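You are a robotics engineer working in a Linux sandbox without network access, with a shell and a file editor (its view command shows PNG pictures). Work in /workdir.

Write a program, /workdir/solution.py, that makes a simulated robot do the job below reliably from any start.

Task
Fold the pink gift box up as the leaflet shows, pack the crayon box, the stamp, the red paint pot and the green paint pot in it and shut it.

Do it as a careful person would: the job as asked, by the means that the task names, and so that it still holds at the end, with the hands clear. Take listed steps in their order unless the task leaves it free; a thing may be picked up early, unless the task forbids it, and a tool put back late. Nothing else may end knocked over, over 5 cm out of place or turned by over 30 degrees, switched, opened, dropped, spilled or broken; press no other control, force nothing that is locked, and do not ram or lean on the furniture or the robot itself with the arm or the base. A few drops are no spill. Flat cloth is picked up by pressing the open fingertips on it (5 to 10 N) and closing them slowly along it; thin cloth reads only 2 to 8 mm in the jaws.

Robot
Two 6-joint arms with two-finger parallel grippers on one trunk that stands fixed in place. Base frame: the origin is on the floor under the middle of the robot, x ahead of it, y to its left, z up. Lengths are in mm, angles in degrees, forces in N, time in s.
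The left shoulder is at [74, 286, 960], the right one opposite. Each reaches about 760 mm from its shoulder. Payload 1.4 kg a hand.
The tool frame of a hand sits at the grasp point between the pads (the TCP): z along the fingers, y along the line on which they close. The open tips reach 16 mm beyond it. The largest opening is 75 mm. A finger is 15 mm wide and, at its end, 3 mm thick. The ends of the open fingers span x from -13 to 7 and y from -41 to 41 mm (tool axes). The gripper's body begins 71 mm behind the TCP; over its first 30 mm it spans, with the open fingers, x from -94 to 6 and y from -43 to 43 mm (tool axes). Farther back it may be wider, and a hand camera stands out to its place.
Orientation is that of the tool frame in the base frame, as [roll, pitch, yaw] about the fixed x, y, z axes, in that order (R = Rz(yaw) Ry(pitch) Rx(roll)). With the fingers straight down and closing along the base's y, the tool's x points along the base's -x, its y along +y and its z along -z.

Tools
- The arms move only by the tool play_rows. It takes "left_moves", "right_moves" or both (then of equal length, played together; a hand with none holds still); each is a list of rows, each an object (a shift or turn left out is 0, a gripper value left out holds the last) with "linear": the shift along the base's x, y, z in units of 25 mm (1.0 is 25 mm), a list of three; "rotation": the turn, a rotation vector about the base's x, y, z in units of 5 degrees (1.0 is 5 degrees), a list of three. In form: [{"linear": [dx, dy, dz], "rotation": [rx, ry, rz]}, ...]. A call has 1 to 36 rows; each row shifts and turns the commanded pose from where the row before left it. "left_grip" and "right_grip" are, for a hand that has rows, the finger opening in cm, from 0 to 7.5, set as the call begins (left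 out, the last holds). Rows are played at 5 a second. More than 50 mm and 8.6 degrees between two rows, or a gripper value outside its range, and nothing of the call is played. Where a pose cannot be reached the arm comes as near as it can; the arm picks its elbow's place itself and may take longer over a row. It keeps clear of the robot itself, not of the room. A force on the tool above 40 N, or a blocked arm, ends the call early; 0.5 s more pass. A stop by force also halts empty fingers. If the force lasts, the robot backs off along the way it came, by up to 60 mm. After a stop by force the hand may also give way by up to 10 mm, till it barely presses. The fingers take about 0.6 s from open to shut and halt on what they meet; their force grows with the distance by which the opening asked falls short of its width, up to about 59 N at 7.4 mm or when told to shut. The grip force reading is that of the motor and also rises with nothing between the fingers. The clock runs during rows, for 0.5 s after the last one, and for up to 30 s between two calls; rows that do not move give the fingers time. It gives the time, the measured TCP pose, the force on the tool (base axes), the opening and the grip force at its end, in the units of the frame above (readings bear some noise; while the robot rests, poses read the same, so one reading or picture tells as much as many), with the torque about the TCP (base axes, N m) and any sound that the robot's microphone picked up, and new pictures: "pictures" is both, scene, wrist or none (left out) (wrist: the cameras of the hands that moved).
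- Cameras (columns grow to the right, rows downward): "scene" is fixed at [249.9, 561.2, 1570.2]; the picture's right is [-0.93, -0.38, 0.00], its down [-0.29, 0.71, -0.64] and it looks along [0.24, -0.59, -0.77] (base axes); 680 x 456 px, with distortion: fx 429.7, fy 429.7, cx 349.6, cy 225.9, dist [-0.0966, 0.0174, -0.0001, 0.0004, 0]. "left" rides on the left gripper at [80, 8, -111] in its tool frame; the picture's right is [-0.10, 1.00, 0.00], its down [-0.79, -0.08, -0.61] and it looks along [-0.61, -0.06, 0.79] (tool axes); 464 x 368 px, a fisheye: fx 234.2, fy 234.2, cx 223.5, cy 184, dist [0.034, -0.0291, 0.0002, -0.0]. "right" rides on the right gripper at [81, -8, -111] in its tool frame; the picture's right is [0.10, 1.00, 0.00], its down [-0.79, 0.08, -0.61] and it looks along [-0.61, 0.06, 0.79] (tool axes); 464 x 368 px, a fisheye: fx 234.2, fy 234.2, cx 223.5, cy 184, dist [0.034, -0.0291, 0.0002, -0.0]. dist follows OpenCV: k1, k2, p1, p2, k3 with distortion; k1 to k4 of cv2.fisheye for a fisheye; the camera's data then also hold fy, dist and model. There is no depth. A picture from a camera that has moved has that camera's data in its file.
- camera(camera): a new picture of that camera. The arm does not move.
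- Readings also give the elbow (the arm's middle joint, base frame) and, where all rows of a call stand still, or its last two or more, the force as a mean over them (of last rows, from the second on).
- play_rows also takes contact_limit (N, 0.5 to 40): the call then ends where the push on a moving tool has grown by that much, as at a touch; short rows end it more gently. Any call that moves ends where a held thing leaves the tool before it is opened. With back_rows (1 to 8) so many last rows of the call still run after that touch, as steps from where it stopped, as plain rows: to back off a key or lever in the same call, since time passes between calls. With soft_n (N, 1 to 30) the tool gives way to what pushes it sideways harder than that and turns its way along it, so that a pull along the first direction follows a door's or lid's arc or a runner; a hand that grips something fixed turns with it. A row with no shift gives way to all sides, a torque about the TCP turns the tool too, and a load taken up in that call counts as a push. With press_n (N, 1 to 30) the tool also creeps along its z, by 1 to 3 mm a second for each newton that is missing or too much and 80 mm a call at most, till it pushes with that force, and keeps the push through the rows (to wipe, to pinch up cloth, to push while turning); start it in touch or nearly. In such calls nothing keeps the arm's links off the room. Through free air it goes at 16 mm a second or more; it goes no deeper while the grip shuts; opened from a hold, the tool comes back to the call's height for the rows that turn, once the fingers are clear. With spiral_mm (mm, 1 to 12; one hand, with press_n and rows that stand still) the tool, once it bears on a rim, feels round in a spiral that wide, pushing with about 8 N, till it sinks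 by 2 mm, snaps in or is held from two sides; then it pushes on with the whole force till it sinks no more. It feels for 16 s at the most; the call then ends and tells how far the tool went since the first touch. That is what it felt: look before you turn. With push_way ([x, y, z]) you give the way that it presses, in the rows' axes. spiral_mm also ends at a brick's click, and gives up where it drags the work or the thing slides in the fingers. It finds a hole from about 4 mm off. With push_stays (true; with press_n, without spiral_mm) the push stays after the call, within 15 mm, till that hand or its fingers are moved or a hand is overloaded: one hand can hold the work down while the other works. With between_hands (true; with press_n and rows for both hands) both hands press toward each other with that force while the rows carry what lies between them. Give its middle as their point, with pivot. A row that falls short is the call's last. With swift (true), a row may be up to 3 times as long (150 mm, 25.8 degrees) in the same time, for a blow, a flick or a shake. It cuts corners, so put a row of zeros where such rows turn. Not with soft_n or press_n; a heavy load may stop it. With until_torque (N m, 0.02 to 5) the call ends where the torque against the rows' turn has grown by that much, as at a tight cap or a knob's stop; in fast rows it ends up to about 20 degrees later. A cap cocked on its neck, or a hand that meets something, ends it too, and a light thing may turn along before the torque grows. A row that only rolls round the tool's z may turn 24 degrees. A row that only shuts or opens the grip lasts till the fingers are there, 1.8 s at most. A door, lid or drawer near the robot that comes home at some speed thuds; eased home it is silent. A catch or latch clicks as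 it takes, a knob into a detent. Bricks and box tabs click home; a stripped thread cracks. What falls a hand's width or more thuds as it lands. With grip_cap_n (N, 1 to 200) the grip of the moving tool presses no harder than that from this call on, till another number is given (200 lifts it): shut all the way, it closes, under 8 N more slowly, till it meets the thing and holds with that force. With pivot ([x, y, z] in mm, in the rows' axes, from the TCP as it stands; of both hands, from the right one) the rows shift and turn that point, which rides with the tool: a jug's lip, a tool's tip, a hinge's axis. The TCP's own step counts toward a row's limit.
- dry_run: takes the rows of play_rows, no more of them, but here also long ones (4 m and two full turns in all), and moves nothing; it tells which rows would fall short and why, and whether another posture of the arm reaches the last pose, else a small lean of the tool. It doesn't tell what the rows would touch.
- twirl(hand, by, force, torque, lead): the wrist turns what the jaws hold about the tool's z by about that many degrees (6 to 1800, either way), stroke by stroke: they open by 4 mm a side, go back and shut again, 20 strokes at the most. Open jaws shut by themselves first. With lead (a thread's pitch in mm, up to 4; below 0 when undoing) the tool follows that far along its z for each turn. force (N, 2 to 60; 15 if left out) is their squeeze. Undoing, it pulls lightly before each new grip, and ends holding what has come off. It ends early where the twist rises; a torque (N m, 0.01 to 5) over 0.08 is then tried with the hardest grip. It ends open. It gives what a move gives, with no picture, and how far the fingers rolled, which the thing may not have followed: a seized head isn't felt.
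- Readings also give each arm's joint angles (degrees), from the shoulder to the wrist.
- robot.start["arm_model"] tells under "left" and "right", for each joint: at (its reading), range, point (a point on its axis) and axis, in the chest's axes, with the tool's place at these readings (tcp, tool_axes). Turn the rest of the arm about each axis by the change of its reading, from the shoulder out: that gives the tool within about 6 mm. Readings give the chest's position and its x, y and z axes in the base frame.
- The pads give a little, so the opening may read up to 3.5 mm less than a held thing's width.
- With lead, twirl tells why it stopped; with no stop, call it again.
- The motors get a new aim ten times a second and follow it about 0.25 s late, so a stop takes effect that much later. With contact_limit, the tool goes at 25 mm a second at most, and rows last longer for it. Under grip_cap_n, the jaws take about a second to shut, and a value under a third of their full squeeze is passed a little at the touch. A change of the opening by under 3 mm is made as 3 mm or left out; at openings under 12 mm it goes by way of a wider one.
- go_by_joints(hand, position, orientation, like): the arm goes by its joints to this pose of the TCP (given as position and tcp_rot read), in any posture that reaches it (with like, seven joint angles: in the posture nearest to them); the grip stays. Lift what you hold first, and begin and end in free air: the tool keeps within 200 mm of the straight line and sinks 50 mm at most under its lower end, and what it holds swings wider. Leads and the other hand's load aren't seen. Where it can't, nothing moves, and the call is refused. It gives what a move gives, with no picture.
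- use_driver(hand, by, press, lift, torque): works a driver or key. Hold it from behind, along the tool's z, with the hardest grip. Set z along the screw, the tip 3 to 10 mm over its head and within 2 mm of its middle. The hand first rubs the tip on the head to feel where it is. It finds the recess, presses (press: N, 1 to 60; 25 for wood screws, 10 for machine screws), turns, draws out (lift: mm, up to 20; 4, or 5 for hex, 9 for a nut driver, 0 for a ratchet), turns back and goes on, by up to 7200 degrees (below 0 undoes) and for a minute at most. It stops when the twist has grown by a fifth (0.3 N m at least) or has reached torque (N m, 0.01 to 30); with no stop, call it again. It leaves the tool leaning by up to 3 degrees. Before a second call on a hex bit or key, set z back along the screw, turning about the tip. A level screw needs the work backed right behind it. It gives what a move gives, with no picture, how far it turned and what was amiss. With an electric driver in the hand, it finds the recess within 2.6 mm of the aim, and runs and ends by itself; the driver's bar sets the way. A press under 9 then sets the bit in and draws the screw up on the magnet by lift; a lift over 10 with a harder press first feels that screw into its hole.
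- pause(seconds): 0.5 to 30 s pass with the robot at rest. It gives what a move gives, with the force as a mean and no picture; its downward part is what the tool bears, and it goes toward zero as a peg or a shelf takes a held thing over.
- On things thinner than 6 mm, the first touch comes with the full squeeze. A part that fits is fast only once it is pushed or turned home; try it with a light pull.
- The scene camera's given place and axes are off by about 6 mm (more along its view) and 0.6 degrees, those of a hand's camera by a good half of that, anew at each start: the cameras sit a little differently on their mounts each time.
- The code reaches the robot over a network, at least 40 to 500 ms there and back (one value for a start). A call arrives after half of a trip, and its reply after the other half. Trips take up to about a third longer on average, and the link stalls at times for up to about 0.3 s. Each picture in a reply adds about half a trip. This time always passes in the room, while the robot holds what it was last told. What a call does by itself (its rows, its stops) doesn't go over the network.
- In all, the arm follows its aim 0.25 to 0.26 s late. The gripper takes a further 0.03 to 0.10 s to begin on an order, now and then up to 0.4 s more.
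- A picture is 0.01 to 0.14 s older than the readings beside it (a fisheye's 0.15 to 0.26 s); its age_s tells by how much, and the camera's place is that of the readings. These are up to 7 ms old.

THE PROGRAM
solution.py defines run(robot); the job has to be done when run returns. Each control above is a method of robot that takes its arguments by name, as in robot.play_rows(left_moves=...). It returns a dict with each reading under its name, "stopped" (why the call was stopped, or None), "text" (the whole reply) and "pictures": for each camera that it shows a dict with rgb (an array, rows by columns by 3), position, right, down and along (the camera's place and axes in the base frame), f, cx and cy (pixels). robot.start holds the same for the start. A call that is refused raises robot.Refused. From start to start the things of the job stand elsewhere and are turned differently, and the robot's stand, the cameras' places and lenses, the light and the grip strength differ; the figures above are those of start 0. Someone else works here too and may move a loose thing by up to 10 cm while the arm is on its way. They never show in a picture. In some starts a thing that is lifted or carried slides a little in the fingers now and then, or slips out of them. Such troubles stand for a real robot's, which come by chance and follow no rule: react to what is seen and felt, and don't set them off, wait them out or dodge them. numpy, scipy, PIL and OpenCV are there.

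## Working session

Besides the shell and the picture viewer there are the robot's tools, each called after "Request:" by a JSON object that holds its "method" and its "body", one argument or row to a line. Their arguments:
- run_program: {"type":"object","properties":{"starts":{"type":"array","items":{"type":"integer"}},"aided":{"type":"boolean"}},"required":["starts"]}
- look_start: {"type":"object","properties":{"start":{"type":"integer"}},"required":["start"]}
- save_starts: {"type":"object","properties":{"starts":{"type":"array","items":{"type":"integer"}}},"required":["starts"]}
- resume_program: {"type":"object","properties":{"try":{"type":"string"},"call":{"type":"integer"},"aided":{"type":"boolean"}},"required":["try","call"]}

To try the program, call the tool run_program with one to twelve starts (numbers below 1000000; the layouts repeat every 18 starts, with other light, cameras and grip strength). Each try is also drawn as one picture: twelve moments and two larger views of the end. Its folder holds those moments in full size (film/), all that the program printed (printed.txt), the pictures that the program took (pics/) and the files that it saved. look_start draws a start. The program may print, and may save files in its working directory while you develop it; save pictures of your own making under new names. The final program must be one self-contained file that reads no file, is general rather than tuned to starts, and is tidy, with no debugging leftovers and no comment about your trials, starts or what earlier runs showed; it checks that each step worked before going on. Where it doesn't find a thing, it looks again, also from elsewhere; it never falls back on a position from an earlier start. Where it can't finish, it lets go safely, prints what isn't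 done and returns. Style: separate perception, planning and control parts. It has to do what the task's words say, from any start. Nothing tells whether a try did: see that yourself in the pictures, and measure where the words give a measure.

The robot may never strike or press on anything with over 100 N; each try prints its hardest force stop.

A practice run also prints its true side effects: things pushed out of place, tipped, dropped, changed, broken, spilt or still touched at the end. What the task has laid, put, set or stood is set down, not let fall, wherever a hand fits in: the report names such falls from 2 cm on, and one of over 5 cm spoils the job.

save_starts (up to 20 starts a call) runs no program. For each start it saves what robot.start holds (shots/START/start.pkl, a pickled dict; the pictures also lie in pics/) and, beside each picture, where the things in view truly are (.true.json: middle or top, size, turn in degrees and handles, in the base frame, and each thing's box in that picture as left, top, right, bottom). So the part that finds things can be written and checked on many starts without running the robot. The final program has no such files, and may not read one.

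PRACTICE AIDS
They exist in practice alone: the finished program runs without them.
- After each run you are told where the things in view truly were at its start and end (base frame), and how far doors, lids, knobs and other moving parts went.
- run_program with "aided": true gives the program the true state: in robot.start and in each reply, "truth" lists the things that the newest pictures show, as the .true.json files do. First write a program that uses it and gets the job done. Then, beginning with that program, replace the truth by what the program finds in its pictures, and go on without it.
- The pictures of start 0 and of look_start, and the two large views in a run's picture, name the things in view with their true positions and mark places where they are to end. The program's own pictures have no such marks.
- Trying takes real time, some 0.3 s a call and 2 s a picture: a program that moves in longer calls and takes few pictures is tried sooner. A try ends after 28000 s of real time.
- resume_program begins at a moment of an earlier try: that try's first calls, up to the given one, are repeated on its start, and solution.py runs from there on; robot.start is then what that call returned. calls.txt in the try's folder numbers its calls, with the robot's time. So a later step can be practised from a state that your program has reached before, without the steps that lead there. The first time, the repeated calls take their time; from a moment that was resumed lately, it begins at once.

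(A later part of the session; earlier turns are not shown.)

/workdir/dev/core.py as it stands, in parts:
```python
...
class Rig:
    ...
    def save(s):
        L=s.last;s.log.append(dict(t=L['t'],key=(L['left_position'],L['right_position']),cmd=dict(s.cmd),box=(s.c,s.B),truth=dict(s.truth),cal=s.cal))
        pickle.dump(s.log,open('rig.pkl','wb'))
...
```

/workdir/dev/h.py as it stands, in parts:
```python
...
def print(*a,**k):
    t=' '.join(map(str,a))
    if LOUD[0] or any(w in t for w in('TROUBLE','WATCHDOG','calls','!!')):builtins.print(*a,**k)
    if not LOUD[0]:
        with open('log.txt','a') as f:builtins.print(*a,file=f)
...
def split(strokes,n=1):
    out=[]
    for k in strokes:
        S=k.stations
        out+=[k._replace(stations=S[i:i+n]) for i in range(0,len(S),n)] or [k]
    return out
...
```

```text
truly, parts that move: pink gift box right lid wing turns from 90 (shut) to 0 (open) degrees: 0 at the start, 0 to 167.4 on the way, 91 at the end; pink gift box right back ear turns from 90 (shut) to 0 (open) degrees: 0 at the start, -17 to 168.8 on the way, 89.4 at the end; pink gift box lid turns from 90 (shut) to 0 (open) degrees: 0 at the start, -0.2 to 95.3 on the way, 95.3 at the end; pink gift box lid flap turns from 90 (shut) to 0 (open) degrees: 0 at the start, 0 to 109 on the way, 84.2 at the end; pink gift box back wall turns from 90 (shut) to 0 (open) degrees: -0 at the start, -0.1 to 90.7 on the way, 87.4 at the end; pink gift box right side turns from 90 (shut) to 0 (open) degrees: 0 at the start, 0 to 142 on the way, 90 at the end; pink gift box left lid wing turns from 90 (shut) to 0 (open) degrees: 0 at the start, 0 to 168 on the way, 91.7 at the end; pink gift box right front ear turns from 90 (shut) to 0 (open) degrees: -0 at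 the start, -17 to 158.5 on the way, 89.6 at the end
The box is folded, packed and shut.

start 171: the program ran to its end; ended at 856 s after 537 calls; force stops 0; side effects: none; picture: runs/091_start171/film.png
truly, at the start (base frame, mm): pink gift box middle [484.0, 127.0, 741.0], turned 172.0 degrees; crayon box middle [339.0, -297.0, 757.0], turned 91.0 degrees; pink gift box inside top [484.0, 125.0, 743.0], turned 172.0 degrees; stamp middle [504.0, -302.0, 758.0], turned 82.0 degrees; red paint pot middle [420.0, -338.0, 763.0], turned 68.0 degrees; green paint pot middle [423.0, -262.0, 763.0], turned 108.0 degrees; pink gift box right back ear middle [362.0, 45.0, 741.0], turned to 0.0 degrees (shut 90.0, open 0.0); goods board middle [424.0, -300.0, 744.0], turned 88.0 degrees; pink gift box right side middle [376.0, 142.0, 741.0], turned to 0.0 degrees (shut 90.0, open 0.0); pink gift box right lid wing middle [358.0, -53.0, 741.0], turned to 0.0 degrees (shut 90.0, open 0.0); pink gift box lid flap middle [443.0, -153.0, 741.0], turned to 0.0 degrees (shut 90.0, open 0.0); pink gift box back wall middle [470.0, 29.0, 741.0], turned to -0.0 degrees (shut 90.0, open 0.0); pink gift box lid middle [456.0, -64.0, 741.0], turned to 0.0 degrees (shut 90.0, open 0.0); pink gift box right front ear middle [391.0, 243.0, 741.0], turned to -0.0 degrees (shut 90.0, open 0.0); pink gift box front wall middle [498.0, 225.0, 741.0], turned to -0.0 degrees (shut 90.0, open 0.0); pink gift box left lid wing middle [554.0, -81.0, 741.0], turned to 0.0 degrees (shut 90.0, open 0.0)
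truly, at the end (base frame, mm): pink gift box middle [364.0, 52.0, 741.0], turned -2.0 degrees; crayon box middle [366.0, 83.0, 752.0], turned 177.0 degrees; pink gift box inside top [364.0, 54.0, 743.0], turned -2.0 degrees; red paint pot middle [315.0, 25.0, 758.0], turned 67.0 degrees; green paint pot middle [411.0, 20.0, 758.0], turned 107.0 degrees; pink gift box wall top middle [361.0, -21.0, 786.0], turned to 90.9 degrees (shut 90.0, open 0.0); pink gift box front wall middle [361.0, -25.0, 764.0], turned to 89.4 degrees (shut 90.0, open 0.0); pink gift box back wall middle [367.0, 130.0, 764.0], turned to 87.4 degrees (shut 90.0, open 0.0); pink gift box inner wall middle [361.0, -17.0, 764.0], turned to 88.2 degrees (shut 90.0, open 0.0); pink gift box lid flap middle [362.0, -13.0, 762.0], turned to 84.3 degrees (shut 90.0, open 0.0); pink gift box left front ear middle [304.0, -19.0, 764.0], turned to 89.6 degrees (shut 90.0, open 0.0); pink gift box right back ear middle [428.0, 123.0, 764.0], turned to 89.4 degrees (shut 90.0, open 0.0); pink gift box left back ear middle [306.0, 128.0, 764.0], turned to 89.4 degrees (shut 90.0, open 0.0); pink gift box lid middle [364.0, 59.0, 783.0], turned to 95.2 degrees (shut 90.0, open 0.0); pink gift box left side middle [278.0, 55.0, 764.0], turned to 90.9 degrees (shut 90.0, open 0.0); pink gift box left lid wing middle [283.0, 60.0, 766.0], turned to 91.6 degrees (shut 90.0, open 0.0)
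truly, parts that move: pink gift box right back ear turns from 90 (shut) to 0 (open) degrees: 0 at the start, -7.8 to 168.5 on the way, 89.4 at the end; pink gift box right side turns from 90 (shut) to 0 (open) degrees: 0 at the start, 0 to 137.8 on the way, 89.7 at the end; pink gift box right lid wing turns from 90 (shut) to 0 (open) degrees: 0 at the start, 0 to 167.9 on the way, 91.7 at the end; pink gift box lid flap turns from 90 (shut) to 0 (open) degrees: 0 at the start, 0 to 117.2 on the way, 84.3 at the end; pink gift box back wall turns from 90 (shut) to 0 (open) degrees: -0 at the start, -0.1 to 90.7 on the way, 87.4 at the end; pink gift box lid turns from 90 (shut) to 0 (open) degrees: 0 at the start, -0.2 to 95.3 on the way, 95.2 at the end; pink gift box right front ear turns from 90 (shut) to 0 (open) degrees: -0 at the start, -7.8 to 156.5 on the way, 89.6 at the end; pink gift box front wall turns from 90 (shut) to 0 (open) degrees: -0 at the start, -0 to 91.3 on the way, 89.4 at the end
The box is folded, packed and shut.
```

```bash
cd /workdir && python3 - <<'E'
import glob
from PIL import Image, ImageDraw
for tag,k in (('packed',-3),('shut',-1)):
    M=Image.new('RGB',(4*370,3*276))
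    for i,s in enumerate(range(160,172)):
        p=sorted(glob.glob(f'runs/091_start{s}/pics/*.png'))[k]
        im=Image.open(p).convert('RGB').crop((50,0,420,276))
        ImageDraw.Draw(im).text((4,4),f'{s} {p.split("/")[-1]}',fill=(255,255,0))
        M.paste(im,((i%4)*370,(i//4)*276))
    M.save(f'pics/091_{tag}.png')
E
ls runs/091_start160; head -5 runs/091_start160/calls.txt; tail -5 runs/091_start160/calls.txt; for s in $(seq 160 171); do echo $s $(grep -c -i -E 'left the tool|thud|stopped|out of reach' runs/091_start$s/calls.txt); done; cmp solution.py dev/solution_091.py && echo same
```

```text
calls.txt
film
film.png
pics
printed.txt
solution.py
1 1.6 s play_rows
2 2.8 s pause
3 2.9 s camera
4 5.3 s pause
5 5.4 s camera
546 811.1 s camera
547 812.2 s play_rows
548 813.3 s play_rows
549 814.2 s play_rows
550 815.3 s play_rows
160 0
161 0
162 0
163 0
164 0
165 0
166 0
167 0
168 0
169 0
170 0
171 0
same
```

View /workdir/pics/091_packed.png

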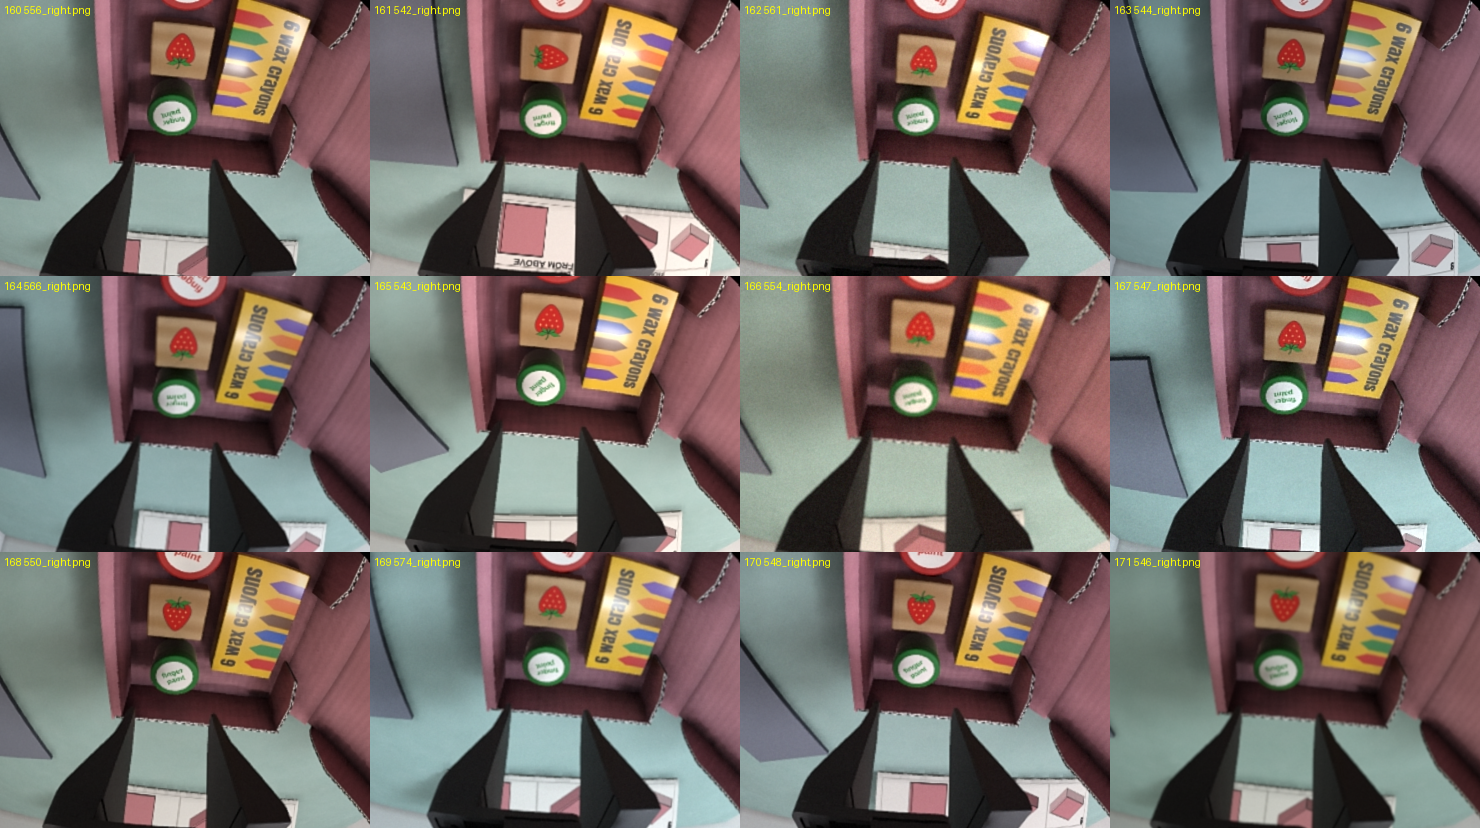

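View /workdir/pics/091_shut.png

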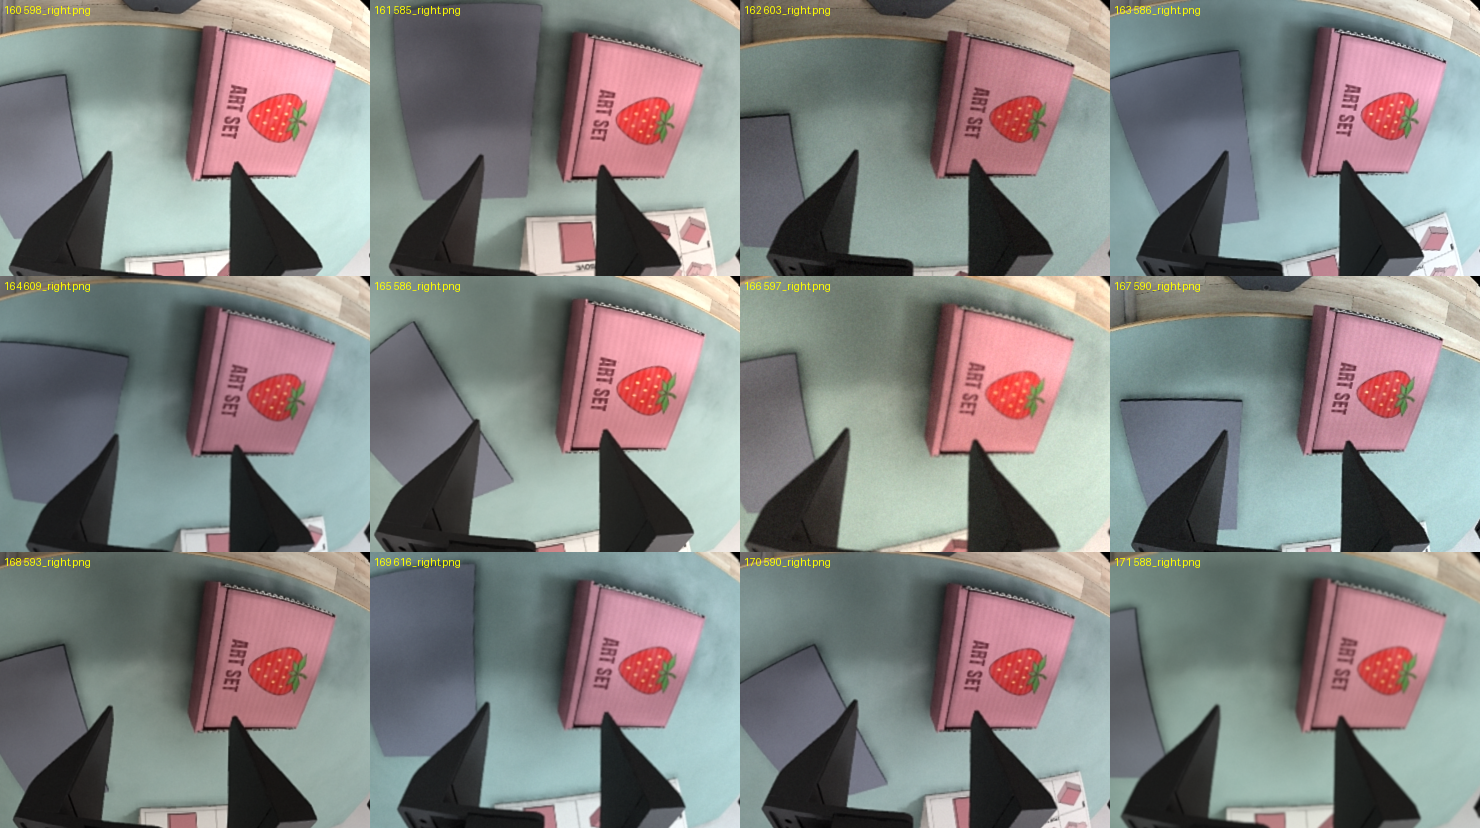

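```bash
cd /workdir && python3 - <<'E'
import glob
from PIL import Image, ImageDraw
W,H,N=116,92,16
M=Image.new('RGB',(N*W,12*H))
for i,s in enumerate(range(160,172)):
    ps=sorted(glob.glob(f'runs/091_start{s}/pics/*.png'))
    print(s,len(ps),[p.split('/')[-1][:3] for p in ps[-18:]])
    for j,p in enumerate(ps[-N-2:-2]):
        im=Image.open(p).convert('RGB').resize((W,H),Image.LANCZOS)
        ImageDraw.Draw(im).text((2,H-12),f'{s} {p.split("/")[-1][:5]}',fill=(255,255,0))
        M.paste(im,(j*W,i*H))
M.save('pics/091_packing.png')
E
```

```text
160 84 ['473', '483', '490', '493', '496', '507', '509', '512', '522', '524', '528', '538', '540', '543', '554', '556', '566', '598']
161 81 ['460', '469', '477', '480', '483', '493', '495', '499', '509', '511', '514', '525', '527', '530', '540', '542', '553', '585']
162 84 ['485', '492', '495', '498', '501', '512', '514', '517', '527', '530', '533', '543', '545', '548', '559', '561', '571', '603']
163 82 ['461', '471', '478', '481', '485', '495', '497', '500', '511', '513', '516', '526', '528', '531', '542', '544', '554', '586']
164 85 ['484', '494', '501', '504', '507', '518', '520', '523', '533', '535', '538', '549', '551', '554', '564', '566', '577', '609']
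165 82 ['461', '470', '478', '481', '484', '494', '497', '500', '510', '512', '515', '526', '528', '531', '541', '543', '554', '586']
166 82 ['472', '481', '489', '492', '495', '505', '507', '511', '521', '523', '526', '537', '539', '542', '552', '554', '565', '597']
167 81 ['465', '474', '482', '485', '488', '498', '500', '504', '514', '516', '519', '530', '532', '535', '545', '547', '558', '590']
168 82 ['468', '477', '484', '488', '491', '501', '503', '506', '517', '519', '522', '532', '534', '538', '548', '550', '560', '593']
169 84 ['492', '501', '508', '511', '515', '525', '527', '530', '541', '543', '546', '556', '558', '561', '572', '574', '584', '616']
170 83 ['465', '475', '482', '485', '488', '499', '501', '504', '515', '517', '520', '530', '532', '535', '546', '548', '558', '590']
171 81 ['470', '477', '480', '483', '494', '496', '499', '502', '512', '514', '518', '528', '530', '533', '544', '546', '556', '588']
```

View /workdir/pics/091_packing.png

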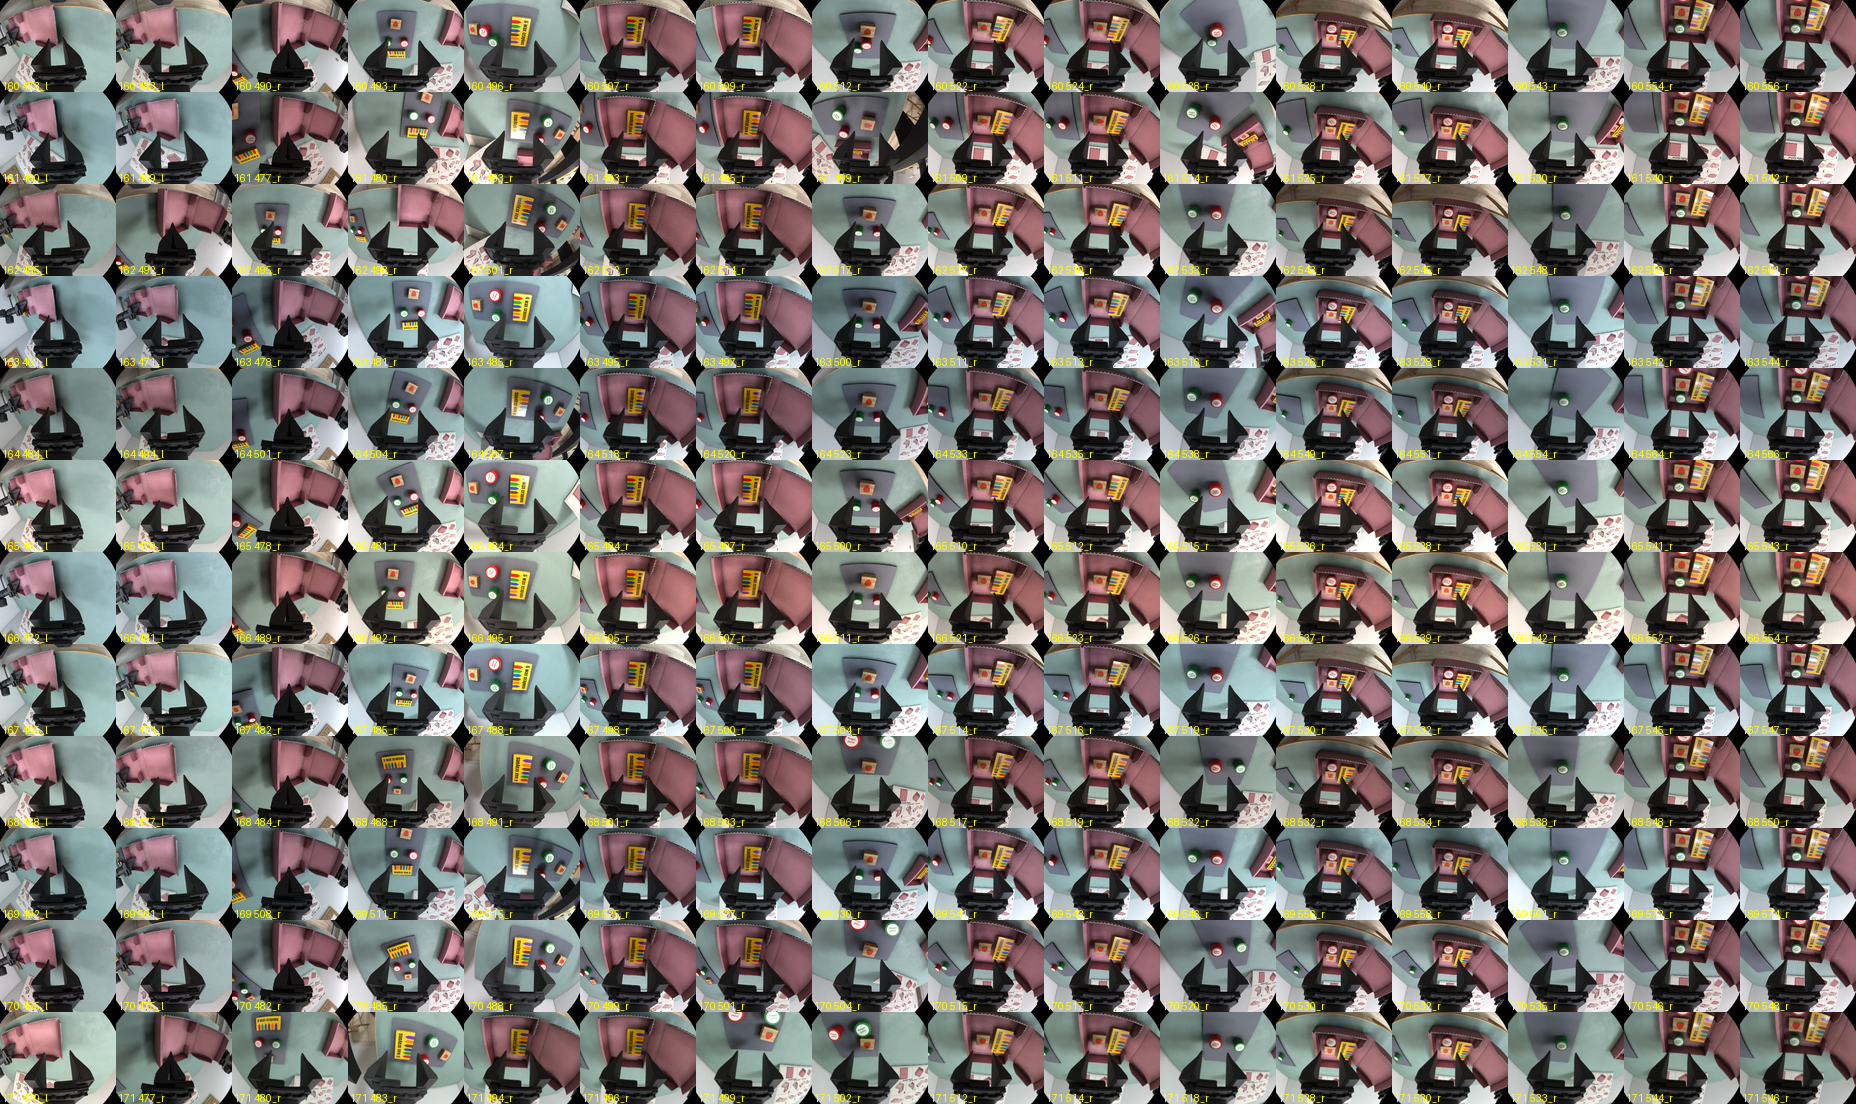

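```bash
cd /workdir && cmp solution.py runs/091_start160/solution.py && echo "solution.py is the file that was tried" && cat runs/091_start1{60..71}/printed.txt | sort | uniq -c
```

```text
solution.py is the file that was tried
     12 The box is folded, packed and shut.
```

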